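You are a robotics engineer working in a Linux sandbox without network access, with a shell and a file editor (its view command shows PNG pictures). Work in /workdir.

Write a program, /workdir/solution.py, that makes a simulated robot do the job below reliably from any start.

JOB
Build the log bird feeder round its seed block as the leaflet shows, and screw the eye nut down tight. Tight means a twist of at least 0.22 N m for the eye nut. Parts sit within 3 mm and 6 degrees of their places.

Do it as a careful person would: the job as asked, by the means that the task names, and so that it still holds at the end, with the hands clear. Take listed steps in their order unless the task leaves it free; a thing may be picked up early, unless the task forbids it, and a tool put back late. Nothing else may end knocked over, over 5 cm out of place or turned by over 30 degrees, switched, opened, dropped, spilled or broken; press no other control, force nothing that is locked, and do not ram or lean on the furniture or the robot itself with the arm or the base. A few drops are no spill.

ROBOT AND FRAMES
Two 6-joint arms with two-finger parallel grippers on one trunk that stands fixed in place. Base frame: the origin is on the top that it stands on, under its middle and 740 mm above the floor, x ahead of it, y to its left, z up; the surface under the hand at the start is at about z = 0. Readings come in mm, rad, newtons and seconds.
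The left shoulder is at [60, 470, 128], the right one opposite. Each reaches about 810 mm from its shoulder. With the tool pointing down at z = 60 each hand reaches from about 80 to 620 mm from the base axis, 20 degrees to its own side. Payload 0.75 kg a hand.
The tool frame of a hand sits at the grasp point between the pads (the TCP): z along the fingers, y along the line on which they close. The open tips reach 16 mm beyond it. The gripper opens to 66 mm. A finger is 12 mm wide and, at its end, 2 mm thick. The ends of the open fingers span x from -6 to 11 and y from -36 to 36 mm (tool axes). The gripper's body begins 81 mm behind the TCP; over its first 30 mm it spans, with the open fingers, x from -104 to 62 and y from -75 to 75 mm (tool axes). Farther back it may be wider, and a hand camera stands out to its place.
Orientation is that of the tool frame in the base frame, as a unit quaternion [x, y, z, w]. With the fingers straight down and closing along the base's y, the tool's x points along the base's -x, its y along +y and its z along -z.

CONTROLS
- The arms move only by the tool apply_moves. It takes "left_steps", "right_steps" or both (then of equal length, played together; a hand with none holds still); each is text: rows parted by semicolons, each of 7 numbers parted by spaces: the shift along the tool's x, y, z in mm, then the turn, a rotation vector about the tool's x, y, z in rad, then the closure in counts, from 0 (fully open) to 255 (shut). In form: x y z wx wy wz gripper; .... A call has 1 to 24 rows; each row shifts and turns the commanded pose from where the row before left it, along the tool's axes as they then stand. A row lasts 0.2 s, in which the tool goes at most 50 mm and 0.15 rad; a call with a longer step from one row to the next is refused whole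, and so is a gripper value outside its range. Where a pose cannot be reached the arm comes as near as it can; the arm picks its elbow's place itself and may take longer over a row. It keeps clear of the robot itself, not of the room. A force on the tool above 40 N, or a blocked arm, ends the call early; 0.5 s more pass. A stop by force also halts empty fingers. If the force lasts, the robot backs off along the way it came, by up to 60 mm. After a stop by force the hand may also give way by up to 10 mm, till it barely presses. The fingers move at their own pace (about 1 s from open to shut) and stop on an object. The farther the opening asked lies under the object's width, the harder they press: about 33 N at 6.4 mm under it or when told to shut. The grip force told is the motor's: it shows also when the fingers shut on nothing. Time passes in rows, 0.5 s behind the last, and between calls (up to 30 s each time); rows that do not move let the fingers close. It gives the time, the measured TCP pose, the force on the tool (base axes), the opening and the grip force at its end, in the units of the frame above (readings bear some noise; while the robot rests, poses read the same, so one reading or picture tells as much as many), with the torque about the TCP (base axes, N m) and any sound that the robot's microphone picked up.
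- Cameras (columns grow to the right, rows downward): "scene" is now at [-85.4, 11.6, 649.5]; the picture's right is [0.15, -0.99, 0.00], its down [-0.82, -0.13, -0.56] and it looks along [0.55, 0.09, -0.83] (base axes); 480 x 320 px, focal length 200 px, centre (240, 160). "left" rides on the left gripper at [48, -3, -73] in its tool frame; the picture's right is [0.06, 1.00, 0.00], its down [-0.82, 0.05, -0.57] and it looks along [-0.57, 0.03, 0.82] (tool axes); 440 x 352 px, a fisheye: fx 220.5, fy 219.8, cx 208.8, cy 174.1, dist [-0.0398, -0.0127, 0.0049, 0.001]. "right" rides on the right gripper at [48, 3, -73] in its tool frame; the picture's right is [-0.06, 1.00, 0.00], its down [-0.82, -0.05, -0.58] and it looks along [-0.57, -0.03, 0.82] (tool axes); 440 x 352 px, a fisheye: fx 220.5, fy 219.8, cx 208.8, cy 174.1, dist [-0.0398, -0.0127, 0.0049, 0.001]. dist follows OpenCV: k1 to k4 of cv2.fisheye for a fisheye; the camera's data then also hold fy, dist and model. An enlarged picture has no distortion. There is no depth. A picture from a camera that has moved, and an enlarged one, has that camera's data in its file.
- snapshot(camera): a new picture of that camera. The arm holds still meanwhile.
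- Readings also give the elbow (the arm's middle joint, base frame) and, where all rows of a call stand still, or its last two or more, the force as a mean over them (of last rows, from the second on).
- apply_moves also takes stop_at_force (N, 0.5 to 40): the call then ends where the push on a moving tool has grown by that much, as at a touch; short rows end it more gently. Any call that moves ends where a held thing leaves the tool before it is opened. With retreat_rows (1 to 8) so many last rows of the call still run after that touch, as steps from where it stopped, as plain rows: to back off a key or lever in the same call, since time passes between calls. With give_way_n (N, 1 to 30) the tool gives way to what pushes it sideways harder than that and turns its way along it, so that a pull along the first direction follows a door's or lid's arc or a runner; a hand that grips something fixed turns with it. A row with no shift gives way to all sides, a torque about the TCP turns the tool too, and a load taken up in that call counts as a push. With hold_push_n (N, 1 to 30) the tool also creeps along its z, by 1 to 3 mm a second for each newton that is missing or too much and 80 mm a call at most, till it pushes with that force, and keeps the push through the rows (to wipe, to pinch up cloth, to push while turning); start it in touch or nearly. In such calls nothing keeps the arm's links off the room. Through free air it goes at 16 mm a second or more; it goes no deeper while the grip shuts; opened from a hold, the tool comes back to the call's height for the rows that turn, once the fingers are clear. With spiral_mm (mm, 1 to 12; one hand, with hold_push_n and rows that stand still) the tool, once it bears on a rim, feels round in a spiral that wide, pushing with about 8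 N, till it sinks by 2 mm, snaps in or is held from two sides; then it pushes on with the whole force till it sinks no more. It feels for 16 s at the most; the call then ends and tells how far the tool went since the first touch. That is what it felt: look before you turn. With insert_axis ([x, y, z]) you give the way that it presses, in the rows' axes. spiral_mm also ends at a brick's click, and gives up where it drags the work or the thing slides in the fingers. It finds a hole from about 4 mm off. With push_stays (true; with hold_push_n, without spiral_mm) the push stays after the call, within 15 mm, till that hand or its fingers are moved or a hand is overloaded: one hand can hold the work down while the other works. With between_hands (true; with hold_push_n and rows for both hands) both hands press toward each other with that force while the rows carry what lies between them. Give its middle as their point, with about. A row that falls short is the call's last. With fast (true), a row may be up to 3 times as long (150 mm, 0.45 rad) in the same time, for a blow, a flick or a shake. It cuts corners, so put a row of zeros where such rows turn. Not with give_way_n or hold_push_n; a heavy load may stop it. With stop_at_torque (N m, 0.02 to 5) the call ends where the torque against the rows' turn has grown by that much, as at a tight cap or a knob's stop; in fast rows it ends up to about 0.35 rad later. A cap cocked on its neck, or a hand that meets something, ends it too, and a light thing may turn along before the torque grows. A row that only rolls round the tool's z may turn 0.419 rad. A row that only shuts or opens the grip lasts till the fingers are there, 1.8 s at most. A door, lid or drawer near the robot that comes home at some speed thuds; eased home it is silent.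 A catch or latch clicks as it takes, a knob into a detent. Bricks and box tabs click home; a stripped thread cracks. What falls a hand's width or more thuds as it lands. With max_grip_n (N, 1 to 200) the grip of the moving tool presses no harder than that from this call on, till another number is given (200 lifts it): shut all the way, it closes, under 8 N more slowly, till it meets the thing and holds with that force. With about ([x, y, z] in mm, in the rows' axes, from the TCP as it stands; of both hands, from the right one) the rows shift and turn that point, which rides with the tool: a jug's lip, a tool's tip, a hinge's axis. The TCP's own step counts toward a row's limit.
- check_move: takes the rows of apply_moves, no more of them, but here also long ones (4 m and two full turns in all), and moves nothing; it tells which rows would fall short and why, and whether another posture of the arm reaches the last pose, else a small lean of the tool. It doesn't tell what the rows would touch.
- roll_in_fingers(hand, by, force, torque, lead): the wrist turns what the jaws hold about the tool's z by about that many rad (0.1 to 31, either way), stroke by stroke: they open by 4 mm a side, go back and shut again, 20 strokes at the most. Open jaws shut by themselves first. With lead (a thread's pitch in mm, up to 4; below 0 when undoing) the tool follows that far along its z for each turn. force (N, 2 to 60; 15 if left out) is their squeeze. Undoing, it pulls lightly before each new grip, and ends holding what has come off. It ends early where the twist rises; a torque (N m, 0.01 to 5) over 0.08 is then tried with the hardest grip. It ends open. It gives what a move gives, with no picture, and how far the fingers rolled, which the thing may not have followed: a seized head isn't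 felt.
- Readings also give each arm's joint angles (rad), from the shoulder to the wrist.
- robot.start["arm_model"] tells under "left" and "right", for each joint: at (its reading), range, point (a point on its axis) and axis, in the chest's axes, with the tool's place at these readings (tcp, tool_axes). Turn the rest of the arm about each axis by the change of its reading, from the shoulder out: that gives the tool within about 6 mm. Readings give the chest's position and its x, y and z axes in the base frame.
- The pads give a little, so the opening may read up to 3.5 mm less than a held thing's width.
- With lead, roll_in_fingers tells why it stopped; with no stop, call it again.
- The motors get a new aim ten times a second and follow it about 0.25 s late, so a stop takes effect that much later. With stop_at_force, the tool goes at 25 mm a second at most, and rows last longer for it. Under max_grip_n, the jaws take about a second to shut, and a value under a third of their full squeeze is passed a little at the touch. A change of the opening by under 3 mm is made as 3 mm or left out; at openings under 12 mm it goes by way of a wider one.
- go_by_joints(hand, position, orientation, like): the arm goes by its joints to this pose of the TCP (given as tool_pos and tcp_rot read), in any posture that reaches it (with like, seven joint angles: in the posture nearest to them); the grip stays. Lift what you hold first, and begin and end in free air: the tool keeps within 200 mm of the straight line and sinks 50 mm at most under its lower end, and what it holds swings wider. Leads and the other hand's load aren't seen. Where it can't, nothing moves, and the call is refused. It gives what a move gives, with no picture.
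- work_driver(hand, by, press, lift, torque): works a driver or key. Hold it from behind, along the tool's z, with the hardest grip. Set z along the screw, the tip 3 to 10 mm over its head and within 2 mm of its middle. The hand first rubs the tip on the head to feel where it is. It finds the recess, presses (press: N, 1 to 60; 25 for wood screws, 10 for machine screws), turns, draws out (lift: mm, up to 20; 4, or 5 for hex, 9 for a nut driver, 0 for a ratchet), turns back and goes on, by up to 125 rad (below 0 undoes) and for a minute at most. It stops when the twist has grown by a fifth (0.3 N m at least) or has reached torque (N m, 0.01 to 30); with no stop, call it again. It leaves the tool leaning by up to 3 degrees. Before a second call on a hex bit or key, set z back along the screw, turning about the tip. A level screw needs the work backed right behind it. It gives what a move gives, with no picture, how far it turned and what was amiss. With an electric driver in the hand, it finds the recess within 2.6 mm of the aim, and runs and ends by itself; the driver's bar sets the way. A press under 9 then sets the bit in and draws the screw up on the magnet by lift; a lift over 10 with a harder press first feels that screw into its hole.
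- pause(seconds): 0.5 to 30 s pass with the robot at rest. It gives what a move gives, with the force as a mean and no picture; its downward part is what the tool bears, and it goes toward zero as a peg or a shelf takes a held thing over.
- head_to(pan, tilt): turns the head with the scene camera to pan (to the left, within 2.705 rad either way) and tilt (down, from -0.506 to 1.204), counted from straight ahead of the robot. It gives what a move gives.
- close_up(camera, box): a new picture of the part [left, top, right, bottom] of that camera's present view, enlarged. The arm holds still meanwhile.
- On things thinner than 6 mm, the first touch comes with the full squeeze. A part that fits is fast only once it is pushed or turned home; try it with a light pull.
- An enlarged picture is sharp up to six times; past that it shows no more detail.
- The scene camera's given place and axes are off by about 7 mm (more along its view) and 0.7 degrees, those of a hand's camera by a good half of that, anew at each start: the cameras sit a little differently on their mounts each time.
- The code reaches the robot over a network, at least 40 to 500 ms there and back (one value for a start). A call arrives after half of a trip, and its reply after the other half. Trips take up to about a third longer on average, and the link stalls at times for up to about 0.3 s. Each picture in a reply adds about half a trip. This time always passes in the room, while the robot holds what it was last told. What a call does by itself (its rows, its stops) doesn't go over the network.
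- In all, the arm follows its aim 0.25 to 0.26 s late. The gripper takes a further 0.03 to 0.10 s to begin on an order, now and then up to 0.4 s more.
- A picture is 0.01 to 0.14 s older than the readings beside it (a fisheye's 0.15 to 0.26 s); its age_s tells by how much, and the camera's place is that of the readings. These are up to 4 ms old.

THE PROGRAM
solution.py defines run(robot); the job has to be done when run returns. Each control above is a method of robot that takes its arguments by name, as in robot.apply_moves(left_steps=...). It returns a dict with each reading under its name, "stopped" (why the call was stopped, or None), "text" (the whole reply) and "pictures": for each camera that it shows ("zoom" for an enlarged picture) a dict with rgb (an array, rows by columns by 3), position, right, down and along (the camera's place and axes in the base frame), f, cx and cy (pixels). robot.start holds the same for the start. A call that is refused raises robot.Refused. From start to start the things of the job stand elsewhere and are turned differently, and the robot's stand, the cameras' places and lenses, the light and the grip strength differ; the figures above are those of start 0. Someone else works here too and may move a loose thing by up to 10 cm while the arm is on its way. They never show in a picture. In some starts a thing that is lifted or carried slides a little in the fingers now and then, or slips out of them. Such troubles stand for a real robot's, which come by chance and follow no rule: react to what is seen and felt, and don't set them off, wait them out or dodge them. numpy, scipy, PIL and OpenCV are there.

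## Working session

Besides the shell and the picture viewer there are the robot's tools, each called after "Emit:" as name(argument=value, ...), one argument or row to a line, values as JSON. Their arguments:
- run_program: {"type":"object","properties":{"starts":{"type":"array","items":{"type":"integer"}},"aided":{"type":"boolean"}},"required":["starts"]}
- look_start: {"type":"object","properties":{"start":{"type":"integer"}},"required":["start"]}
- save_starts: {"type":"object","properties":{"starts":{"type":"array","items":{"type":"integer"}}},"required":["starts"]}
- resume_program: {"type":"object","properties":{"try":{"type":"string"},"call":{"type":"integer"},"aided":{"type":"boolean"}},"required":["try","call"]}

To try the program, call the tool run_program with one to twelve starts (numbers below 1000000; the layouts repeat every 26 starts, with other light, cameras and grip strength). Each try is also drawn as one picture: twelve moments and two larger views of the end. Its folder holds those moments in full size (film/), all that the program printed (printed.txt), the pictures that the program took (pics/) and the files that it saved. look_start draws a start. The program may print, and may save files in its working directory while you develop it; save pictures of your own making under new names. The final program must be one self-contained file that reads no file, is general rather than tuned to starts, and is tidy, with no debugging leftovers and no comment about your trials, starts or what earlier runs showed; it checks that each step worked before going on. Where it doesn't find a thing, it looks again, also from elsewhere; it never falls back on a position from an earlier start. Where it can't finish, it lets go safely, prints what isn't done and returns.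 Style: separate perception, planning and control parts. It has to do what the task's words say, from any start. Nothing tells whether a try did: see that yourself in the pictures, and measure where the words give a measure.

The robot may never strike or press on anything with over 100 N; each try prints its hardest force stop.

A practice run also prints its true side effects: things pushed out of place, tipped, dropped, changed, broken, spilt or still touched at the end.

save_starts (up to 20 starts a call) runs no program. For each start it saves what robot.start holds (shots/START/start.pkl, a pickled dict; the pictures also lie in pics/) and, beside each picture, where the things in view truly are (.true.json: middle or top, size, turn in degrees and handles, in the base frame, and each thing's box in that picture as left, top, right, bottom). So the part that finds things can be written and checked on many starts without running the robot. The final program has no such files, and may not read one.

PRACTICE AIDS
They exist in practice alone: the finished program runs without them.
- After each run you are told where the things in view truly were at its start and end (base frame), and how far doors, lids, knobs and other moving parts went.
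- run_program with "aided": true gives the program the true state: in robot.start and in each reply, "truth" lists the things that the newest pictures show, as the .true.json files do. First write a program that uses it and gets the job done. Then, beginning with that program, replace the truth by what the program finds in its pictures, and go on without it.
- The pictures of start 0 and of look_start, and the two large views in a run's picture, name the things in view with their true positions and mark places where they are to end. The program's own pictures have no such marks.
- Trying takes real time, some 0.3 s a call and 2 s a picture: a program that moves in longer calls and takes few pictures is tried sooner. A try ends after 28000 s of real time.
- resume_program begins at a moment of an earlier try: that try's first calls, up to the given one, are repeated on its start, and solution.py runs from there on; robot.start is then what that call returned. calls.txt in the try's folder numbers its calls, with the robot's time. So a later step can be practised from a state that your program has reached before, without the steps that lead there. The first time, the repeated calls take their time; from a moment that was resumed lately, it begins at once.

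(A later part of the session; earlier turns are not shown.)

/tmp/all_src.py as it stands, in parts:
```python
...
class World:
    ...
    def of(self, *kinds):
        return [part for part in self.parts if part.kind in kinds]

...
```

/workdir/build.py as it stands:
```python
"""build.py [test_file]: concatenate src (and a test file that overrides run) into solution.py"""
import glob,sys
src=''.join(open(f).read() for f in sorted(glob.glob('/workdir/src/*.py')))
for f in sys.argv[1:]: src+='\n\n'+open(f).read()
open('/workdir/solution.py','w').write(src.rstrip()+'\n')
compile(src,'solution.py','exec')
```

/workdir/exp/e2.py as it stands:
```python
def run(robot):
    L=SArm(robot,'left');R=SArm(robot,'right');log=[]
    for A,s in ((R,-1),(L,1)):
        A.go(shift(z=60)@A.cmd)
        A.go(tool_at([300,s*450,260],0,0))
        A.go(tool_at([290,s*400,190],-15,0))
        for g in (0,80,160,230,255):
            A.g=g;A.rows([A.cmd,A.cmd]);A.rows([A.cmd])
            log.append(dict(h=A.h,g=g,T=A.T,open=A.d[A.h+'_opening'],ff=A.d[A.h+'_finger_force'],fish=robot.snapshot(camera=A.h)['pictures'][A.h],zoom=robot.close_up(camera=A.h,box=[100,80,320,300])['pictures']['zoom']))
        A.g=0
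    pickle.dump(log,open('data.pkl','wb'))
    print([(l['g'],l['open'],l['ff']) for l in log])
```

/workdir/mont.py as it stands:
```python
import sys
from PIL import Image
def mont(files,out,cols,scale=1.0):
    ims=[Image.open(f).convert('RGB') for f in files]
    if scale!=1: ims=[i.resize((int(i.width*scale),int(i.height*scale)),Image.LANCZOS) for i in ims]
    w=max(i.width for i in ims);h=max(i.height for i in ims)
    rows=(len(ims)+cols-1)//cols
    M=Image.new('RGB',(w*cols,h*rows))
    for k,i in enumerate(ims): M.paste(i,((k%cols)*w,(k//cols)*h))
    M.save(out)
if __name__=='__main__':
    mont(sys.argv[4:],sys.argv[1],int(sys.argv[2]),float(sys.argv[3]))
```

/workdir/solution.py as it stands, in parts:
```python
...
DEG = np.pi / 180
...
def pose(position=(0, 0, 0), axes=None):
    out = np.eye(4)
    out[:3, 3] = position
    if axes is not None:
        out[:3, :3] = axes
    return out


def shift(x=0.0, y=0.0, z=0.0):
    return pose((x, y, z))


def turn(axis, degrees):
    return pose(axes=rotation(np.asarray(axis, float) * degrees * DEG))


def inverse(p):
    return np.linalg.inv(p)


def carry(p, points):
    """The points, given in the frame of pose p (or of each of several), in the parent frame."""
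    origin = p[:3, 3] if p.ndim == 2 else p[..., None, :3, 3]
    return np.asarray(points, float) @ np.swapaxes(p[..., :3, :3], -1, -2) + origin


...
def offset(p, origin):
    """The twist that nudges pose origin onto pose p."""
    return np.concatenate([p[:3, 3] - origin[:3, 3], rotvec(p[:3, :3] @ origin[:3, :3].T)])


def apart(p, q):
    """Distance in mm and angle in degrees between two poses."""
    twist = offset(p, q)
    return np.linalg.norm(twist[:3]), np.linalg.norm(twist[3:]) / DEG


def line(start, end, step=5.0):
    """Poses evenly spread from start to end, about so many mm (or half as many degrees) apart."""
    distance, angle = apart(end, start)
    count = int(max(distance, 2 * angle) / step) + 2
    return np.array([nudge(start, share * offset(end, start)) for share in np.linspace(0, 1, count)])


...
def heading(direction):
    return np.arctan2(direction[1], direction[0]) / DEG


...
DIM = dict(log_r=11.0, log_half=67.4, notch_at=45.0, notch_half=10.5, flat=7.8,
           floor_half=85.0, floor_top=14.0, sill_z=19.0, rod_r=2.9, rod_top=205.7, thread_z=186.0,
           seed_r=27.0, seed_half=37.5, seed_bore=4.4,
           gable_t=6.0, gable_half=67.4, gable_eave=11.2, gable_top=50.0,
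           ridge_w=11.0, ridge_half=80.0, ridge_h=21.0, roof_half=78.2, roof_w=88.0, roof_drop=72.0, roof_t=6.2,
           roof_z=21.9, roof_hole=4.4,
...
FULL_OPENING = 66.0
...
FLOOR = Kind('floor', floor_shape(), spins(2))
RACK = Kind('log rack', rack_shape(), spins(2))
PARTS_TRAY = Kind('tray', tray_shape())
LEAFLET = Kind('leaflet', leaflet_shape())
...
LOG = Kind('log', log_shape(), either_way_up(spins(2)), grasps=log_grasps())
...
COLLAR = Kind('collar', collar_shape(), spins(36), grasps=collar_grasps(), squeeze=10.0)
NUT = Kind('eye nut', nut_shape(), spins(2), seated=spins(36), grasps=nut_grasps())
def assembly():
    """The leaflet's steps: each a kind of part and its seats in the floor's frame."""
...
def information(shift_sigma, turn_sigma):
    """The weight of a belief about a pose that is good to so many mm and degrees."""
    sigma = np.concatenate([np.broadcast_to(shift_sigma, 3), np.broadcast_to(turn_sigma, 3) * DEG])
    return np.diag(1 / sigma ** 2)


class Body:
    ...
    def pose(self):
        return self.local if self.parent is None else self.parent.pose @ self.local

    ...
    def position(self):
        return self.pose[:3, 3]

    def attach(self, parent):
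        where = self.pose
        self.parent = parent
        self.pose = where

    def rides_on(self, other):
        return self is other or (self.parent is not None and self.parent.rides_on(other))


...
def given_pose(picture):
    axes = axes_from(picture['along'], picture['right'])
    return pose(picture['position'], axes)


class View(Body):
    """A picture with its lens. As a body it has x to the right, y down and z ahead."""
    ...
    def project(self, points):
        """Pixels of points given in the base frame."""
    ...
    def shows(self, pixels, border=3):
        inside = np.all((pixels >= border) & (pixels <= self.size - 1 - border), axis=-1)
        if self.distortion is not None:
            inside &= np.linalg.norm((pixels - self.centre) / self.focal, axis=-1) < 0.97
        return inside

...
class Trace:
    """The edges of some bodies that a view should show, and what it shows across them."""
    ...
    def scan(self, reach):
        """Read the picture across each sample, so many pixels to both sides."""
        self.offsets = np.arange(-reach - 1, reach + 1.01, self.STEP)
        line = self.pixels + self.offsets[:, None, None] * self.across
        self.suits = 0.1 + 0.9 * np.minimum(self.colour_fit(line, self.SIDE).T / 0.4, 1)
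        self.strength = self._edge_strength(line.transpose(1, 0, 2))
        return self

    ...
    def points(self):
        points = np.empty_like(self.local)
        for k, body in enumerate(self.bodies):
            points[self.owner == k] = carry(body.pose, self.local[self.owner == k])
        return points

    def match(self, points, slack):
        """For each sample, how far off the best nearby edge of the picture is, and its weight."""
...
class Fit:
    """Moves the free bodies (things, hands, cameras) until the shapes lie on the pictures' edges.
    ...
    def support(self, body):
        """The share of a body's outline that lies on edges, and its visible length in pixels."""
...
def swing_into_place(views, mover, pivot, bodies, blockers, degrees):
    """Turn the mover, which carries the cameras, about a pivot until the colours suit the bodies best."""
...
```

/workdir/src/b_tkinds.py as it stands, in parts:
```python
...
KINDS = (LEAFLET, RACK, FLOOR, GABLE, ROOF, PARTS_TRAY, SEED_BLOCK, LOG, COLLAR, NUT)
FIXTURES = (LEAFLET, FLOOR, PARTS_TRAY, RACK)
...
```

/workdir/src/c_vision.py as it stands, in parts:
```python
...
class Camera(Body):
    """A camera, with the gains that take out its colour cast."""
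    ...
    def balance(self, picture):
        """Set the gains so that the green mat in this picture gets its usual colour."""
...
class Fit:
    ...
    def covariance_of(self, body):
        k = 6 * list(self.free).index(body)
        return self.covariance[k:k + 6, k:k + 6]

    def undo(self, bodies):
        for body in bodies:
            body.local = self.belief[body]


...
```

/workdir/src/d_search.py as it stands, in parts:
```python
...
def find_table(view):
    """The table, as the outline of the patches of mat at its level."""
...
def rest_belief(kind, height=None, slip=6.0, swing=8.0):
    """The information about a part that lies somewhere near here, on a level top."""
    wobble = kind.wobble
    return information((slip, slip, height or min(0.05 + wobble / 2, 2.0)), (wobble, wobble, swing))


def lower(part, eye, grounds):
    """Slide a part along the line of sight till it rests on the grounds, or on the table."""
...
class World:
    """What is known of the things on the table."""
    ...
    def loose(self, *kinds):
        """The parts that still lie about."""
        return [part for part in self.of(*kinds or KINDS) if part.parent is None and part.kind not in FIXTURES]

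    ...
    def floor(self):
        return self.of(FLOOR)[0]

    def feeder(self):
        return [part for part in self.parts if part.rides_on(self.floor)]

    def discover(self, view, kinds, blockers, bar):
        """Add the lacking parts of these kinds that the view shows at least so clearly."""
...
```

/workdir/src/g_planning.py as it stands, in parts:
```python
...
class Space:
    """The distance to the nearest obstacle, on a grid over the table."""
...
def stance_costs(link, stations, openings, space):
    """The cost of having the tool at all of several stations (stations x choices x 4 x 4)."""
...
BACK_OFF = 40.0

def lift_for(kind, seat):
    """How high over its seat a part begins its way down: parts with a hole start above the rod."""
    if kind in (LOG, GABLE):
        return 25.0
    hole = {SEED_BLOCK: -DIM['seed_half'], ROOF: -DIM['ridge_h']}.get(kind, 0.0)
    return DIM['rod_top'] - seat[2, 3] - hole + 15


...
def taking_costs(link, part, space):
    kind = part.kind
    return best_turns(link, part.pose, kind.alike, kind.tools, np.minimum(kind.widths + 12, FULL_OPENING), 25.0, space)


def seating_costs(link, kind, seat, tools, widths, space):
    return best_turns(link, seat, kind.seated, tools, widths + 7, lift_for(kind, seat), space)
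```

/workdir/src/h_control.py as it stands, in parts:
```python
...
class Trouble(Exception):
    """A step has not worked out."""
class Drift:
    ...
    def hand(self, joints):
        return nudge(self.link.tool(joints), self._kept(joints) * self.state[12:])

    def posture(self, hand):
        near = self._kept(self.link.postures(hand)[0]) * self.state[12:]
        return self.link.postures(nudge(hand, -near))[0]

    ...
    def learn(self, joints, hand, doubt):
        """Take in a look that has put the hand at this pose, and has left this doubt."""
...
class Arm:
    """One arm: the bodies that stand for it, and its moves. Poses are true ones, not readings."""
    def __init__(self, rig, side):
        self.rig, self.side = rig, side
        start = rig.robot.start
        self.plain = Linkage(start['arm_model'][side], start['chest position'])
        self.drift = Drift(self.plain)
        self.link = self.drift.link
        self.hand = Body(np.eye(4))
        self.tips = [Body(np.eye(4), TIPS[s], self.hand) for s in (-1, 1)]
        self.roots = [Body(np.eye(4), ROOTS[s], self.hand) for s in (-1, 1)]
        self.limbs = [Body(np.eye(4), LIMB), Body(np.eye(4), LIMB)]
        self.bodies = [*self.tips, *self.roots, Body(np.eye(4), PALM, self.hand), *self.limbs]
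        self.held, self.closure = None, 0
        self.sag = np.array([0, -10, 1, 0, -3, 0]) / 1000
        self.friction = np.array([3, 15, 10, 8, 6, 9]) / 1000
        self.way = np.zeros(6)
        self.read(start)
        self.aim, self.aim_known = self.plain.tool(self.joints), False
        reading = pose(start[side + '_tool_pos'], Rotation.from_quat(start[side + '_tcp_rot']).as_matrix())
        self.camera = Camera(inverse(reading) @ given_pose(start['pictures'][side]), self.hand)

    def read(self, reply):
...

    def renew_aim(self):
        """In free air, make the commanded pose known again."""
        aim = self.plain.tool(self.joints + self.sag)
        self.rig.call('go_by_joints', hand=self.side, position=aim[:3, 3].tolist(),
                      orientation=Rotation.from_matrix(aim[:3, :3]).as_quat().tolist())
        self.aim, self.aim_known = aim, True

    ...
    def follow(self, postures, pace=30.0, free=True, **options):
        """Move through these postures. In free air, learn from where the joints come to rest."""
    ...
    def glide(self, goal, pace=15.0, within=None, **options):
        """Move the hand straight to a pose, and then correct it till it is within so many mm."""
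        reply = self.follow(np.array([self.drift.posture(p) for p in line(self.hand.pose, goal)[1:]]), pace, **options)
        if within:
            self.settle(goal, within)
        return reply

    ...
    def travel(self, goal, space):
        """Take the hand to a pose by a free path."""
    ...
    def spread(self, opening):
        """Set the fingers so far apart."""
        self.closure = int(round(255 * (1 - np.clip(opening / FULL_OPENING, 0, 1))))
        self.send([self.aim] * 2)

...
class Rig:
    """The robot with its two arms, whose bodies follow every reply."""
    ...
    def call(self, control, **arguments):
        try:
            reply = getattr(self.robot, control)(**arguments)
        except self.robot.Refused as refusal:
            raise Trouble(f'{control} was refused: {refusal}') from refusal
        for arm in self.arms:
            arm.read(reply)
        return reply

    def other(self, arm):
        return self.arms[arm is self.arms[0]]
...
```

```bash
cd /workdir && cat > src/i_looks.py <<'E'
# ======================================================================================
# Perception: looking through the robot's cameras
# ======================================================================================

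class Eyes:
    """Takes pictures, and brings the world and the hands into line with them."""

    def __init__(self, rig, world):
        self.rig, self.world = rig, world
        self.head = self.wide = None

    def _picture(self, camera, box=None):
        if box is None:
            return self.rig.call('snapshot', camera=camera)['pictures'][camera]
        return self.rig.call('close_up', camera=camera, box=[int(edge) for edge in box])['pictures']['zoom']

    def _close_view(self, name, whole, centre, radius):
        """An enlarged view of a ball of space, from the camera that took the whole view."""
        middle = whole.project(centre)
        half = max(radius * whole.focal[0] / np.linalg.norm(centre - whole.position), 27)
        half = np.minimum(np.array([1.5 if name == 'scene' else 1, 1]) * int(half), whole.size // 2)
        middle = np.clip(middle, half, whole.size - half).round()
        return View(self._picture(name, [*(middle - half), *(middle + half)]), whole.parent)

    def _panorama(self):
        """Six enlarged pictures of the table, joined into one."""
        tile = np.array([3, 2]) * min(int(self.wide.focal[0] / 5), 53)
        top = self.wide.project(np.array([760.0, 0, 70]))[1]
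        corner = np.clip([self.wide.size[0] / 2 - 1.5 * tile[0], top], 0, self.wide.size - tile * (3, 2)).astype(int)
        rows = [[self._picture('scene', [*(corner + tile * (i, j)), *(corner + tile * (i + 1, j + 1))])
                 for i in range(3)] for j in range(2)]
        return dict(rows[0][0], rgb=np.vstack([np.hstack([picture['rgb'] for picture in row]) for row in rows]))

    def blockers(self):
        return [self.world.table, *self.world.parts, *self.rig.bodies()]

    def calibrate_hand(self, arm):
        """Find where the hand's camera sits, from the fingertips at several openings."""
        arm.camera.balance(self._picture(arm.side))
        sights = []
        for opening in (25.0, 45.0, FULL_OPENING):
            arm.spread(opening)
            view = View(self._picture(arm.side, (100, 80, 320, 300)), arm.camera)
            sights.append((view, [copy.copy(tip) for tip in arm.tips], [copy.copy(root) for root in arm.roots]))
        Fit(sights, {arm.camera: information(4.0, 0.4)}).run((16, 12, 8, 5, 3, 2, 1, 1))

    def first_survey(self):
        """Set up the head camera by the things that stand on the table, and find all parts."""
        world = self.world
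        self.rig.call('head_to', pan=0.0, tilt=0.9)
        picture = self._picture('scene')
        self.head = Camera(given_pose(picture))
        self.head.balance(picture)
        self.wide = View(picture, self.head)
        view = View(self._panorama(), self.head)
        world.table = find_table(self.wide)
        for bar in (0.7, 0.6, 0.5):
            world.discover(view, (RACK, FLOOR), self.rig.bodies(), bar)
        if not world.parts:
            raise Trouble('the feeder floor is not in sight')
        ahead = self.head.pose[:3, 2]
        along = shift(*(ahead * np.mean([part.position[2] for part in world.parts]) / -ahead[2]))
        for body in (self.head, *world.parts):
            body.pose = along @ body.pose
        self._settle(view, world.parts, information(12.0, 0.7))
        world.table = find_table(self.wide)
        for bar in (0.75, 0.6, 0.4):
            world.discover(self.wide, (LEAFLET,), self.rig.bodies(), bar)
        self._discover(view, self.rig.bodies(), information(5.0, 0.5))

    def _settle(self, view, parts, head_belief=None):
        """Put these parts down on what bears them, and fit them (and perhaps the head camera) to a view."""
        for part in sorted(parts, key=lambda part: part.kind not in FIXTURES):
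            lower(part, view.position, self.world.of(FLOOR, RACK, PARTS_TRAY))
        free = {part: rest_belief(part.kind) for part in parts}
        if head_belief is not None:
            free[self.head] = head_belief
        Fit([(view, parts, self.blockers())], free).run((4.0, 2.0, 1.5))

    def _discover(self, view, blockers, head_belief=None):
        known = [] if head_belief is not None else list(self.world.parts)
        for bar in (0.72, 0.66, 0.6, 0.52):
            self.world.discover(view, KINDS[1:], blockers, bar)
        found = [part for part in self.world.parts if part not in known and part.kind is not LEAFLET]
        if found:
            self._settle(view, found, head_belief)

    def survey(self):
        """Forget the parts that are no longer where they were, and find them anew."""
        world = self.world
        view = View(self._panorama(), self.head)
        parts = world.loose()
        fit = Fit([(view, [*parts, *world.feeder()], self.blockers())],
                  {part: rest_belief(part.kind, slip=3.0, swing=3.0) for part in (*parts, world.floor)}).run((3.0, 1.5))
        gone = [part for part in parts if fit.support(part)[0] < 0.5]
        world.parts = [part for part in world.parts if part not in gone]
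        self._discover(view, self.rig.bodies())

    def _sight(self, view):
        """The parts that lie in a view, with all that may hide them."""
        parts = [part for part in self.world.parts if part.kind is not LEAFLET
                 and view.shows(view.project(carry(part.pose, part.kind.dots))).any()]
        return view, parts, self.blockers()

    def look(self, arm, target=None, close=None, helper=None, head=None, held_belief=None):
        """Fit the hand, what it holds, the feeder and the target to new pictures.

        close and head are balls (centre, radius) to enlarge in the hand's and the head's camera;
        helper is the other arm, whose camera then looks too.
        """
        arms = [arm, helper] if helper else [arm]
        views = {each: [View(self._picture(each.side), each.camera)] for each in arms}
        for each in arms if close else ():
            views[each].append(self._close_view(each.side, views[each][0], *close))
        sights = [self._sight(view) for each in arms for view in views[each]]
        if head:
            sights.append(self._sight(self._close_view('scene', self.wide, *head)))
        seen = list(dict.fromkeys(part for _, parts, _ in sights for part in parts))
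        free = {each.hand: np.linalg.inv(each.drift.doubt(each.joints)) for each in arms}
        others = [part for part in self.world.loose() if part in seen and part is not target]
        free.update({part: information(2.0, 2.0) for part in others})
        free[self.world.floor] = information((2.0, 2.0, 0.1), (0.1, 0.1, 0.7))
        if target and target.parent is None:
            free[target] = rest_belief(target.kind, slip=4.0, swing=4.0)
        for each in self.rig.arms:
            if each.held in seen:
                free[each.held] = held_belief if held_belief is not None else information((1.5, 0.5, 1.5), (1.5, 3.0, 1.5), each.hand.pose)
        for each in arms:
            doubt = np.sqrt(np.diag(each.drift.doubt(each.joints))[3:].sum()) / DEG
            if doubt > 1.5:
                resting = [part for part in seen if not part.rides_on(each.hand)]
                wrist = carry(each.hand.pose, -150 * Z)
                swing_into_place(views[each][:1], each.hand, wrist, resting, self.blockers(), min(2.5 * doubt, 7.0))
        fit = Fit(sights, free).run((8.0, 4.0, 2.0, 1.2))
        fit.share = fit.support(*seen)[0]
        fit.shares = {part: fit.support(part) for part in seen}
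        fit.undo(others)
        if fit.share < 0.4:
            fit.undo(free)
            raise Trouble(f'the {arm.side} camera does not show things where they should be')
        for each in arms:
            each.drift.learn(each.joints, each.hand.pose, fit.covariance_of(each.hand))
        return fit
E
cat > src/j_job.py <<'E'
# ======================================================================================
# The job
# ======================================================================================

def tool_at(position, lean=0.0, toward=0.0):
    """A tool pose that points down, leaning by so many degrees toward a heading."""
    return shift(*position) @ turn(Z, toward) @ turn(Y, 180 - lean)


class Builder:
    def __init__(self, robot):
        self.rig, self.world = Rig(robot), World()
        self.eyes = Eyes(self.rig, self.world)

    def space(self, arm=None):
        """The obstacles for an arm: the parts that it does not hold, and the other arm."""
        bodies = [part for part in self.world.parts if not any(part is each.held for each in self.rig.arms)]
        if arm:
            other = self.rig.other(arm)
            bodies += other.bodies + [other.held] * bool(other.held)
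        return Space(bodies)

    @staticmethod
    def rest_pose(arm):
        return tool_at((300, np.sign(arm.link.shoulder[1]) * 480, 290))

    def begin(self):
        """Raise both hands out of the head camera's view, set up the cameras and find the parts."""
        for arm in self.rig.arms:
            arm.follow((arm.joints - 0.22 * np.eye(6)[1])[None], free=False)
            arm.renew_aim(self.rest_pose(arm))
            self.eyes.calibrate_hand(arm)
        self.eyes.first_survey()

    def park(self, arm):
        if apart(arm.hand.pose, self.rest_pose(arm))[0] > 40:
            arm.travel(self.rest_pose(arm), self.space(arm))

    def approach(self, arm, station):
        """Go to a station near things; where the hand's place there is in doubt, look from farther back first."""
        for back in (130.0, 70.0):
            doubt = arm.drift.doubt(arm.drift.posture(station))
            if np.sqrt(np.trace(doubt[:3, :3])) > back / 14:
                stops = [station @ shift(z=-back), shift(z=back / 2) @ station @ shift(z=-back / 2), shift(z=back) @ station]
                costs = stance_costs(arm.link, np.array([stops]), arm.opening, self.space(arm))
                if np.isfinite(costs.min()):
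                    arm.travel(stops[np.argmin(costs)], self.space(arm))
                    self.eyes.look(arm)
        arm.travel(station, self.space(arm))

    def take(self, arm, part, tool, width):
        """Grip a part with the tool at this pose in the part's frame, and lift it a little."""
        kind = part.kind
        arm.spread(width + 12)
        small = kind in (COLLAR, NUT)
        self.approach(arm, part.pose @ tool @ shift(z=-BACK_OFF))
        for _ in range(3):
            fit = self.eyes.look(arm, part, close=(part.position, 45.0) if small else None)
            if fit.shares.get(part, (0, 0))[0] < 0.45:
                raise Trouble(f'the {kind.name} is not where it was')
            station = part.pose @ tool @ shift(z=-BACK_OFF)
            distance, angle = apart(station, arm.hand.pose)
            if distance < 4 and angle < 3:
                break
            arm.glide(station)
        arm.glide(part.pose @ tool @ shift(z=-12), within=1.5)
        arm.glide(part.pose @ tool, within=1.2)
        arm.squeeze(kind.squeeze)
        if abs(arm.opening + 1.5 - width) > 4:
            raise Trouble(f'the fingers have not closed on the {kind.name}')
        part.attach(arm.hand)
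        arm.held, arm.width = part, width
        arm.glide(shift(z=25) @ arm.hand.pose)

    def hover(self, arm, seat, height):
        return shift(z=height) @ self.world.floor.pose @ seat @ inverse(arm.held.local)

    def align(self, arm, seat, height, marks, within, **sights):
        """Look and correct, till the marks of the held part are within so many mm of straight above their places."""
        for _ in range(6):
            self.eyes.look(arm, **sights)
            error = carry(arm.held.pose, marks) - carry(self.world.floor.pose @ seat, marks)
            print('    align', np.round(error, 1).tolist())
            if np.linalg.norm(error[:, :2], axis=1).max() < within and np.abs(error[:, 2] - height).max() < 2.5:
                return
            arm.glide(self.hover(arm, seat, height), within=within)

    def release(self, arm, seat):
        part = arm.held
        arm.spread(arm.width + 7)
        part.parent, part.local, arm.held = self.world.floor, seat, None
        arm.glide(arm.hand.pose @ shift(z=-BACK_OFF))
        fit = self.eyes.look(arm)
        print('    seated', fit.shares.get(part))

    def lay(self, arm, seat):
        """Lay the held log or gable into the notches."""
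        self.approach(arm, self.hover(arm, seat, 25))
        self.eyes.look(arm)
        arm.glide(self.hover(arm, seat, 8), within=1.0)
        self.align(arm, seat, 8, [(-45, 0, 0), (45, 0, 0)], 0.9)
        arm.glide(self.hover(arm, seat, 0), pace=3.0, free=False)
        self.release(arm, seat)

    def thread(self, arm, seat):
        """Lower the held part over the rod."""
        kind = arm.held.kind
        top = lift_for(kind, seat) - 15
        self.approach(arm, self.hover(arm, seat, top + 15))
        rod = carry(self.world.floor.pose, DIM['rod_top'] * Z)
        mouth = carry(inverse(seat), (DIM['rod_top'] - top) * Z)
        self.eyes.look(arm, head=(rod - 90 * Z, 150))
        arm.glide(self.hover(arm, seat, top + 4), within=1.0)
        self.align(arm, seat, top + 4, [mouth], 0.6, head=(rod, 90))
        return top
E
python3 - <<'E'
s=open('/workdir/src/h_control.py').read()
s=s.replace('''    def renew_aim(self):
        """In free air, make the commanded pose known again."""
        aim = self.plain.tool(self.joints + self.sag)
''','''    def renew_aim(self, aim=None):
        """In free air, make the commanded pose known again: where the hand is, or at a new aim."""
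        aim = self.plain.tool(self.joints + self.sag) if aim is None else aim
''').replace("self.held, self.closure = None, 0","self.held, self.width, self.closure = None, 0.0, 0")
open('/workdir/src/h_control.py','w').write(s)
s=open('/workdir/src/g_planning.py').read()
s=s.replace('''def lift_for(kind, seat):
''','''def lift_for(kind, seat):
''')
open('/workdir/src/g_planning.py','w').write(s)
E
cat > exp/dbg.py <<'E'
import pickle,time,traceback
np.set_printoptions(precision=1,suppress=True,linewidth=220)
def P6(p): return np.r_[p[:3,3],Rotation.from_matrix(p[:3,:3]).as_euler('ZYX',degrees=True)]
def overlay(view,bodies,blockers=(),S=2):
    im=cv2.resize(view.rgb[:,:,::-1].clip(0,255).astype(np.uint8),None,fx=S,fy=S,interpolation=cv2.INTER_CUBIC)
    tr=Trace(view,list(bodies),[*bodies,*[b for b in blockers if b not in bodies]])
    if len(tr.local):
        tr.scan(3);e,m=tr.match(tr.points(),1.2)
        for p,a,s,mm in zip(tr.pixels,tr.across,tr.span,m):
            t=a[::-1]*(1,-1)*s*0.25
            cv2.line(im,tuple((((p-t+.5)*S-.5)*16).astype(int)),tuple((((p+t+.5)*S-.5)*16).astype(int)),(255,255,0) if mm>0.4 else (255,0,255),1,cv2.LINE_AA,4)
    return im
DBG=dict(n=0,calls=0,t=0,t0=time.time())
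_look=Eyes.look
def look(self,arm,*a,**k):
    DBG['n']+=1;n=DBG['n'];_run=Fit.run;last=[]
    def run(f,s):
        _run(f,s)
        if not last:
            for i,(v,B,bl) in enumerate(f.sights):
                if B: cv2.imwrite(f'L{n:03d}_{i}.jpg',overlay(v,B+(arm.tips if v.parent is arm.camera else []),bl,1.5),[cv2.IMWRITE_JPEG_QUALITY,88])
        last.append(f);return f
    Fit.run=run;before=arm.drift.hand(arm.joints);held=arm.held and arm.held.local;fl=self.world.floor.pose
    try: fit=_look(self,arm,*a,**k)
    finally:
        Fit.run=_run
        tg=a[0] if a else arm.held;f=last[0] if last else None
        print(f"  L{n} c{DBG['calls']} {arm.side[0]} share %.2f"%getattr(f,'share',0),'%.2f'%f.shares[tg][0] if hasattr(f,'shares') and tg in f.shares else '','hand',offset(arm.hand.pose,before)*[1,1,1,57,57,57],
              *(['held',offset(arm.held.local,held)*[1,1,1,57,57,57]] if held is not None else []),'floor',(offset(self.world.floor.pose,fl)*[1,1,1,57,57,57])[[0,1,5]])
    return fit
Eyes.look=look
_call=Rig.call
def call(self,c,**k):
    r=_call(self,c,**k);DBG['calls']+=1;DBG['t']=r['t'];DBG['last']=r
    if r['stopped'] or any(w in r['text'].lower() for w in ('sound','short','thud','click','crack')): print('  !!',DBG['calls'],c,r['stopped'],'|',' / '.join(l for l in r['text'].split('\n') if not l.startswith(('left_','right_','t:','chest','head p')))[:300])
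    return r
Rig.call=call
_squeeze=Arm.squeeze
def squeeze(self,f):
    _squeeze(self,f);print('  grip',self.side,self.opening,DBG['last'][self.side+'_finger_force'])
Arm.squeeze=squeeze
def show(B):
    print(' | '.join(p.kind.name[:4]+str(P6(p.pose).round(0).astype(int).tolist()).replace(', ',',') for p in B.world.parts))
E
cat > exp/e4.py <<'E'
def direct(B,kind,seat):
    sp=B.space();best=None
    for arm in B.rig.arms:
        b,places=seating_costs(arm.link,kind,B.world.floor.pose@seat,kind.tools,kind.widths,sp)
        for part in B.world.loose(kind):
            a,poses=taking_costs(arm.link,part,sp);c=a+b+kind.costs;k=c.argmin()
            if best is None or c[k]<best[0]: best=(c[k],arm,part,inverse(part.pose)@poses[k]@kind.tools[k],k,places[k])
    c,arm,part,tool,k,place=best
    print(kind.name,'cost',c,arm.side,P6(part.pose),'tool',P6(part.pose@tool),'->',P6(place@kind.tools[k]),'t',DBG['t'],time.time()-DBG['t0'])
    if not np.isfinite(c): raise Trouble('no grasp')
    B.park(B.rig.other(arm))
    B.take(arm,part,tool,kind.widths[k])
    return arm,inverse(B.world.floor.pose)@place@kind.tools[k]@inverse(tool)
def run(robot):
    B=Builder(robot)
    try:
        B.begin();show(B)
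        for a in B.rig.arms: print(P6(a.camera.local))
        for kind,seats in assembly()[:3]:
            for seat in sorted(seats,key=lambda s:-(B.world.floor.pose@s)[1,3]-(B.world.floor.pose@s)[0,3]):
                try: arm,seat=direct(B,kind,seat)
                except Trouble as e: print(e);continue
                if kind is LOG: B.lay(arm,seat)
                else:
                    top=B.thread(arm,seat)
                    for h in (top-12,top-60,top-120,10):
                        arm.glide(B.hover(arm,seat,h),pace=8,free=False);B.eyes.look(arm);print(h,(arm.held.position-B.world.floor.position))
                    arm.glide(B.hover(arm,seat,0),pace=3,free=False);B.release(arm,seat)
    except Exception: traceback.print_exc(file=__import__('sys').stdout)
    for a in B.rig.arms: print(a.side,a.sag*1000,a.friction*1000,a.drift.state[:12]*np.r_[[1000]*6,1,1,1,1000,1000,1000])
E
python3 build.py exp/dbg.py exp/e4.py && python3 -c "
exec(open('solution.py').read())"
```

```text
(no output)
```

Emit:
run_program(
  starts=[1],
)

```text
start 1: the program ran to its end; ended at 4 s after 3 calls; force stops 0; side effects: none; picture: runs/013_start1/film.png
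truly, at the start (base frame, mm): feeder floor middle [447.0, 13.0, 103.0], turned 99.0 degrees; notched log middle [598.0, -336.0, 26.0], turned 90.0 degrees; notched log middle [598.0, -184.0, 26.0], turned 90.0 degrees; notched log middle [554.0, -336.0, 26.0], turned 90.0 degrees; notched log middle [554.0, -184.0, 26.0], turned 90.0 degrees; notched log middle [510.0, -336.0, 26.0], turned 90.0 degrees; notched log middle [510.0, -184.0, 26.0], turned 90.0 degrees; notched log middle [466.0, -336.0, 26.0], turned 90.0 degrees; notched log middle [466.0, -184.0, 26.0], turned 90.0 degrees; notched log middle [422.0, -336.0, 26.0], turned 90.0 degrees; notched log middle [422.0, -184.0, 26.0], turned 90.0 degrees; seed block middle [591.0, 172.0, 49.0], turned 91.0 degrees; gable middle [458.0, 150.0, 46.0], turned -179.0 degrees; gable middle [458.0, 194.0, 46.0], turned -179.0 degrees; feeder roof middle [455.0, 366.0, 47.0], turned -176.0 degrees; copper collar middle [590.0, 262.0, 16.0], turned 91.0 degrees
truly, at the end (base frame, mm): feeder floor middle [447.0, 13.0, 103.0], turned 99.0 degrees; notched log middle [598.0, -336.0, 26.0], turned 90.0 degrees; notched log middle [598.0, -184.0, 26.0], turned 90.0 degrees; notched log middle [554.0, -336.0, 26.0], turned 90.0 degrees; notched log middle [554.0, -184.0, 26.0], turned 90.0 degrees; notched log middle [510.0, -336.0, 26.0], turned 90.0 degrees; notched log middle [510.0, -184.0, 26.0], turned 90.0 degrees; notched log middle [466.0, -336.0, 26.0], turned 90.0 degrees; notched log middle [466.0, -184.0, 26.0], turned 90.0 degrees; notched log middle [422.0, -336.0, 26.0], turned 90.0 degrees; notched log middle [422.0, -184.0, 26.0], turned 90.0 degrees; seed block middle [591.0, 172.0, 49.0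], turned 91.0 degrees; gable middle [458.0, 150.0, 46.0], turned -179.0 degrees; gable middle [458.0, 194.0, 46.0], turned -179.0 degrees; feeder roof middle [455.0, 366.0, 47.0], turned -176.0 degrees; copper collar middle [590.0, 262.0, 16.0], turned 91.0 degrees
Traceback (most recent call last):
  File "solution.py", line 1821, in run
    B.begin();show(B)
    ~~~~~~~^^
  File "solution.py", line 1674, in begin
    self.eyes.calibrate_hand(arm)
    ~~~~~~~~~~~~~~~~~~~~~~~~^^^^^
  File "solution.py", line 1538, in calibrate_hand
    arm.camera.balance(self._picture(arm.side))
                       ~~~~~~~~~~~~~^^^^^^^^^^
  File "solution.py", line 1513, in _picture
    return self.rig.call('snapshot', camera=camera)['pictures'][camera]
           ~~~~~~~~~~~~~^^^^^^^^^^^^^^^^^^^^^^^^^^^
  File "solution.py", line 1793, in call
    r=_call(self,c,**k);DBG['calls']+=1;DBG['t']=r['t'];DBG['last']=r
  File "solution.py", line 1492, in call
    arm.read(reply)
    ~~~~~~~~^^^^^^^
  File "solution.py", line 1365, in read
    self.joints = np.array(reply[self.side + '_joint angles'])[Linkage.REAL]
                           ~~~~~^^^^^^^^^^^^^^^^^^^^^^^^^^^^^
KeyError: 'left_joint angles'
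left [  0. -10.   1.   0.  -3.   0.] [ 3. 15. 10.  8.  6.  9.] [0. 0. 0. 0. 0. 0. 0. 0. 0. 0. 0. 0.]
right [  0. -10.   1.   0.  -3.   0.] [ 3. 15. 10.  8.  6.  9.] [0. 0. 0. 0. 0. 0. 0. 0. 0. 0. 0. 0.]
```

```bash
cd /workdir && python3 - <<'E'
s=open('/workdir/src/h_control.py').read()
s=s.replace('''        for arm in self.arms:
            arm.read(reply)
        return reply
''','''        for arm in self.arms:
            if arm.side + '_joint angles' in reply:
                arm.read(reply)
        return reply
''')
open('/workdir/src/h_control.py','w').write(s)
s=open('/workdir/exp/dbg.py').read()
s=s.replace("DBG['t']=r['t'];DBG['last']=r","DBG['t']=r.get('t',DBG['t']);DBG['last']=r\n    if DBG['calls']<5: print(c,list(r.keys()),r['text'][:900])")
open('/workdir/exp/dbg.py','w').write(s)
E
python3 build.py exp/dbg.py exp/e4.py
```

```text
(no output)
```

Emit:
run_program(
  starts=[1],
)

```text
start 1: the program ran to its end; ended at 283 s after 174 calls; force stops 0; side effects: none; picture: runs/014_start1/film.png
truly, at the start (base frame, mm): feeder floor middle [447.0, 13.0, 103.0], turned 99.0 degrees; notched log middle [598.0, -336.0, 26.0], turned 90.0 degrees; notched log middle [598.0, -184.0, 26.0], turned 90.0 degrees; notched log middle [554.0, -336.0, 26.0], turned 90.0 degrees; notched log middle [554.0, -184.0, 26.0], turned 90.0 degrees; notched log middle [510.0, -336.0, 26.0], turned 90.0 degrees; notched log middle [510.0, -184.0, 26.0], turned 90.0 degrees; notched log middle [466.0, -336.0, 26.0], turned 90.0 degrees; notched log middle [466.0, -184.0, 26.0], turned 90.0 degrees; notched log middle [422.0, -336.0, 26.0], turned 90.0 degrees; notched log middle [422.0, -184.0, 26.0], turned 90.0 degrees; seed block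 middle [591.0, 172.0, 49.0], turned 91.0 degrees; gable middle [458.0, 150.0, 46.0], turned -179.0 degrees; gable middle [458.0, 194.0, 46.0], turned -179.0 degrees; feeder roof middle [455.0, 366.0, 47.0], turned -176.0 degrees; copper collar middle [590.0, 262.0, 16.0], turned 91.0 degrees
truly, at the end (base frame, mm): feeder floor middle [447.0, 13.0, 103.0], turned 99.0 degrees; notched log middle [598.0, -336.0, 26.0], turned 90.0 degrees; notched log middle [598.0, -184.0, 26.0], turned 90.0 degrees; notched log middle [554.0, -336.0, 26.0], turned 90.0 degrees; notched log middle [554.0, -184.0, 26.0], turned 90.0 degrees; notched log middle [510.0, -336.0, 26.0], turned 90.0 degrees; notched log middle [490.0, 19.0, 51.0], turned 99.0 degrees; notched log middle [402.0, 5.0, 51.0], turned 99.0 degrees; notched log middle [454.0, -32.0, 35.0], turned 9.0 degrees; notched log middle [422.0, -336.0, 26.0], turned 90.0 degrees; notched log middle [440.0, 57.0, 35.0], turned 8.0 degrees; seed block middle [591.0, 172.0, 49.0], turned 91.0 degrees; gable middle [458.0, 150.0, 46.0], turned -179.0 degrees; gable middle [458.0, 194.0, 46.0], turned -179.0 degrees; feeder roof middle [455.0, 366.0, 47.0], turned -176.0 degrees; copper collar middle [590.0, 262.0, 16.0], turned 91.0 degrees
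67), np.float64(417.87219548945905))
log cost 2.199032452159469 right [ 508.9 -169.4   25.9  -90.1   -0.2    1.3] tool [ 507.4 -190.    33.4   96.9  -31.1  166.7] -> [490.9  12.   57.7 104.9 -31.3 168.3] t 173.4 218.32260608673096
  L18 c108 r share 0.88 0.97 hand [-0.1 -0.2 -0.3  0.4  0.1  0. ] floor [-0.1  1.  -0. ]
  grip right 20.6 19.0
  L19 c120 r share 0.71 0.82 hand [ 0.7  0.7  0.7  0.1 -0.1 -0. ] held [ 0.6  1.4 -0.7  0.7  0.6  0.8] floor [0.2 1.3 0.3]
  L20 c126 r share 0.68 0.76 hand [-0.1 -0.2  0.  -0.   0.1  0. ] held [ 0.   0.  -0.   0.3  0.1  0.2] floor [ 0.2 -0.1 -0.1]
    align [[-1.8, -0.1, 8.6], [-1.5, -0.1, 8.4]]
  L21 c132 r share 0.67 0.78 hand [-0.2  0.6 -0.1  0.  -0.   0. ] held [-0.1  0.1  0.1 -0.1 -0.  -0.1] floor [ 0.2 -0.2 -0. ]
    align [[1.4, 0.6, 7.4], [1.0, 0.6, 7.4]]
  L22 c138 r share 0.69 0.77 hand [-0.2  0.   0.6  0.  -0.1  0. ] held [ 0.2 -0.1 -0.2  0.3 -0.1  0.2] floor [0.1 0.  0.1]
    align [[-0.4, -0.9, 7.3], [-0.8, -1.0, 7.4]]
  L23 c144 r share 0.67 0.73 hand [ 0.  -0.2  0.1 -0.  -0.   0. ] held [-0.1  0.1  0.1 -0.2 -0.  -0.1] floor [-0.3  0.1  0. ]
    align [[-0.0, -0.3, 6.8], [0.1, -0.2, 7.1]]
  L24 c148 r share 0.67  hand [-0.1 -0.5 -0.1  0.1  0.  -0.1] floor [-0.3  0.2  0. ]
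    seated (np.float64(0.8218257327435904), np.float64(462.0964350058827))
log cost 1.304792755955378 right [ 466.1 -322.5   25.4  -89.7   -0.     1.3] tool [ 466.  -335.9   34.   -88.9   32.  -178.5] -> [402.2   7.8  59.  -81.1  31.8 179.9] t 236.9 293.6898534297943
  L25 c152 r share 0.79 0.88 hand [ 0.  -0.7 -0.4 -0.1 -0.   0.1] floor [ 0.7 -0.9 -0.1]
  grip right 20.8 19.4
  L26 c158 r share 0.58 0.55 hand [ 0.1  1.1 -0.   0.1  0.2  0.1] held [ 0.1  0.1 -0.4 -0.2 -0.2  0.1] floor [ 0.3 -0.3  0. ]
  L27 c164 r share 0.64 0.63 hand [ 0.4  0.   0.4 -0.1  0.1 -0. ] held [ 0.1  0.1 -0.1 -0.2  0.1  0.2] floor [0.2 0.1 0.2]
    align [[0.8, 1.1, 8.3], [0.3, 1.0, 8.4]]
  L28 c170 r share 0.62 0.59 hand [ 0.2 -0.1 -0.5 -0.1  0.   0. ] held [-0.   0.   0.  -0.1 -0.   0.1] floor [ 0.2 -0.2 -0.1]
    align [[0.6, 0.6, 8.8], [0.5, 0.6, 8.6]]
  L29 c174 r share 0.65  hand [ 0.6  0.2  0.1 -0.1  0.   0.1] floor [ 0.1  0.8 -0. ]
    seated (np.float64(0.6872950561995159), np.float64(421.72109104507774))
left [-3.8 -8.2 -3.6  8.2 -4.4 -8.2] [1.8 8.2 8.6 9.7 1.5 6.2] [0. 0. 0. 0. 0. 0. 0. 0. 0. 0. 0. 0.]
right [ -1.3 -25.2   2.6   7.8  -3.2  -0.5] [ 2.9 16.1  8.9  1.   1.4  1. ] [  3.    2.8  -5.5  -2.5 -20.8   7.   -5.2  13.1   2.6  -1.9   3.5   1.3]
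```

```bash
cd /workdir && cut -c1-420 runs/014_start1/printed.txt | grep -v '^left_\|^right_\|^chest\|^head' | head -48; cd runs/014_start1; python3 ../../mont.py ../../m.png 3 0.85 L001_0.jpg L002_0.jpg L018_0.jpg L020_0.jpg L023_0.jpg L027_0.jpg
```

```text
apply_moves ['stopped', 'text', 't', 'left_tool_pos', 'left_tcp_rot', 'left_contact_force', 'left_torque', 'left_opening', 'left_finger_force', 'left_joint angles', 'left_elbow', 'right_tool_pos', 'right_tcp_rot', 'right_contact_force', 'right_torque', 'right_opening', 'right_finger_force', 'right_joint angles', 'right_elbow', "left joints allow a turn about the tool's z of", 'chest position', 'chest axes', 'head pan
left joints allow a turn about the tool's z of: [2.443, -3.665]
go_by_joints ['stopped', 'text', 't', 'left_tool_pos', 'left_tcp_rot', 'left_contact_force', 'left_torque', 'left_opening', 'left_finger_force', 'left_joint angles', 'left_elbow', 'right_tool_pos', 'right_tcp_rot', 'right_contact_force', 'right_torque', 'right_opening', 'right_finger_force', 'right_joint angles', 'right_elbow', 'chest position', 'chest axes', 'head pan, tilt', 'pictures'] t: 3.7
snapshot ['stopped', 'text', 'taken', 'pictures'] taken
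apply_moves ['stopped', 'text', 't', 'left_tool_pos', 'left_tcp_rot', 'left_contact_force', 'left_mean force', 'left_torque', 'left_opening', 'left_finger_force', 'left_joint angles', 'left_elbow', 'right_tool_pos', 'right_tcp_rot', 'right_contact_force', 'right_mean force', 'right_torque', 'right_opening', 'right_finger_force', 'right_joint angles', 'right_elbow', "left joints allow a turn about the tool's z of", 'c
left joints allow a turn about the tool's z of: [2.967, -2.967]
log [509,-246,0,-180,0,0] | floo[445,27,0,-81,0,0] | leaf[302,46,-21,-7,0,0] | gabl[459,166,22,1,0,0] | gabl[458,211,22,1,0,0] | roof[450,383,82,94,2,-2] | seed[588,188,48,18,0,0] | log[598,-169,26,89,1,0] | log[421,-170,25,-90,0,1] | log[466,-322,25,-90,0,1] | log[509,-169,26,-90,0,1] | log[422,-323,25,90,0,-1] | log[511,-322,25,-90,0,1] | log[554,-322,25,-90,0,1] | log[465,-170,25,-90,-1,0] | log[554,-169,25,-93,-3
[ 49.9  -4.5 -80.1  86.6   0.  -35. ]
[ 50.4   4.1 -73.9  93.3   0.  -35.1]
seed block cost 0.03730844805431843 left [588.1 187.9  48.4  18.   -0.1   0.1] tool [587.4 192.3  54.8  97.9  59.9 179.9] -> [443.5  31.4  57.9 109.2  60.  180. ] t 23.0 39.2644464969635
  L1 c29 l share 0.00  hand [ 23.6  20.8 -20.2  10.5  -3.1   9.1] floor [0. 0. 0.]
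the left camera does not show things where they should be
log cost 1.8835098625789697 right [ 421.  -170.2   25.4  -90.1   -0.4    0.9] tool [ 420.8 -184.6   33.8  -89.4   38.6 -178.8] -> [ 423.5   69.3   42.9 -170.8   39.   180. ] t 45.8 57.77002453804016
  L2 c33 r share 0.80  hand [-0.7 13.4  2.  -0.5 -0.7 -0.7] floor [ 0.5 -0.2 -0.2]
  L3 c35 r share 0.80 0.80 hand [-0.2  0.6 -2.1 -0.1 -0.  -0.1] floor [ 0.5 -0.3 -0.1]
  grip right 20.8 17.8
  L4 c42 r share 0.75 0.59 hand [ 7.   1.6  5.  -0.1  0.1 -0.3] held [ 1.4 -0.7 -3.3  0.3  1.   0.1] floor [-0.6  0.8  0.1]
  L5 c44 r share 0.70 0.56 hand [ 0.5 -0.  -0.7 -0.  -0.  -0.1] held [-0.7 -0.9  2.9 -0.5 -1.1 -0.3] floor [-0.1  0.4 -0. ]
  L6 c50 r share 0.68 0.61 hand [ 0.2 -0.2 -0.3 -0.  -0.  -0. ] held [ 0.1 -0.1  0.1  0.1  0.1  0.1] floor [-0.4  0.1 -0. ]
    align [[-1.1, 1.3, 5.9], [-1.1, 1.1, 6.1]]
  L7 c56 r share 0.68 0.56 hand [-0.2  1.1  0.5  0.1  0.   0. ] held [-0.   0.   0.  -0.2 -0.   0.1] floor [ 0.5 -0.2 -0.1]
    align [[1.4, 2.2, 13.4], [1.4, 2.3, 12.9]]
  L8 c62 r share 0.68 0.61 hand [ 0.1 -0.3 -0.7 -0.1 -0.  -0. ] held [ 0.  -0.  -0.   0.1  0.   0. ] floor [-0.3  0.3 -0.1]
    align [[-0.7, 0.5, 6.8], [-0.6, 0.2, 6.5]]
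  L9 c66 r share 0.71  hand [-0.3 -0.3  0.4 -0.1  0.1  0. ] floor [ 0.2 -0.1 -0. ]
    seated (np.float64(0.5608108489745792), np.float64(390.03657698603047))
log cost 1.1727392704304573 right [ 465.1 -169.8   25.4  -90.4   -0.8   -0.1] tool [ 465.  -183.1   34.1  -90.4   31.2  179.9] -> [ 438.9  -18.3   43.4 -171.    32.1 -179.7] t 112.3 141.00304412841797
  L10 c69 r share 0.79 0.86 hand [-0.6 -0.2 -0.4 -0.1 -0.1  0.2] floor [ 0.  -1.3 -0. ]
  L11 c71 r share 0.79 0.86 hand [-0.   0.1  0.3  0.  -0.  -0. ] floor [ 0.1 -0.5  0.1]
  grip right 20.6 18.8
  L12 c78 r share 0.63 0.63 hand [ 0.5 -0.3 -0.5  0.   0.  -0. ] held [-0.4 -1.4 -0.2  0.5  0.1  0.5] floor [-0.7  0.3  0. ]
  L13 c83 r share 0.66 0.69 hand [ 0.1 -0.5 -0.4 -0.2  0.  -0. ] held [-0.  -0.2  0.1  0.2 -0.   0.1] floor [0.4 0.4 0.1]
    align [[-0.2, -2.2, 7.6], [-0.4, -1.2, 7.7]]
  L14 c89 r share 0.66 0.68 hand [ 0.2  0.5  0.1  0.   0.  -0. ] held [ 0.  -0.   0.   0.2 -0.  -0.1] floor [-0.1 -0.2 -0. ]
    align [[1.0, 1.5, 7.3], [1.1, 0.8, 7.3]]
  L15 c95 r share 0.68 0.74 hand [ 0.1 -0.1  1.   0.   0.  -0.1] held [ 0.   0.  -0.   0.1 -0.  -0. ] floor [-0.2  0.1  0. ]
    align [[1.3, -0.0, 8.3], [1.2, 0.3, 8.3]]
  L16 c101 r share 0.66 0.68 hand [-0.1 -0.  -1.1 -0.1  0.  -0. ] held [-0.  -0.   0.   0.  -0.1 -0. ] floor [ 0.8  0.1 -0.1]
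    align [[0.6, 0.6, 6.3], [0.6, 0.3, 5.9]]
  L17 c105 r share 0.58  hand [-0.5  0.3  0.1 -0.1 -0.  -0.1] floor [-1.  -1.3 -0.3]
    seated (np.float64(0.6562941817969867), np.float64(417.87219548945905))
log cost 2.199032452159469 right [ 508.9 -169.4   25.9  -90.1   -0.2    1.3] tool [ 507.4 -190.    33.4   96.9  -31.1  166.7] -> [490.9  12.   57.7 104.9 -31.3 168.3] t 173.4 218.32260608673096
  L18 c108 r share 0.88 0.97 hand [-0.1 -0.2 -0.3  0.4  0.1  0. ] floor [-0.1  1.  -0. ]
  grip right 20.6 19.0
  L19 c120 r share 0.71 0.82 hand [ 0.7  0.7  0.7  0.1 -0.1 -0. ] held [ 0.6  1.4 -0.7  0.7  0.6  0.8] floor [0.2 1.3 0.3]
  L20 c126 r share 0.68 0.76 hand [-0.1 -0.2  0.  -0.   0.1  0. ] held [ 0.   0.  -0.   0.3  0.1  0.2] floor [ 0.2 -0.1 -0.1]
    align [[-1.8, -0.1, 8.6], [-1.5, -0.1, 8.4]]
  L21 c132 r share 0.67 0.78 hand [-0.2  0.6 -0.1  0.  -0.   0. ] held [-0.1  0.1  0.1 -0.1 -0.  -0.1] floor [ 0.2 -0.2 -0. ]
```

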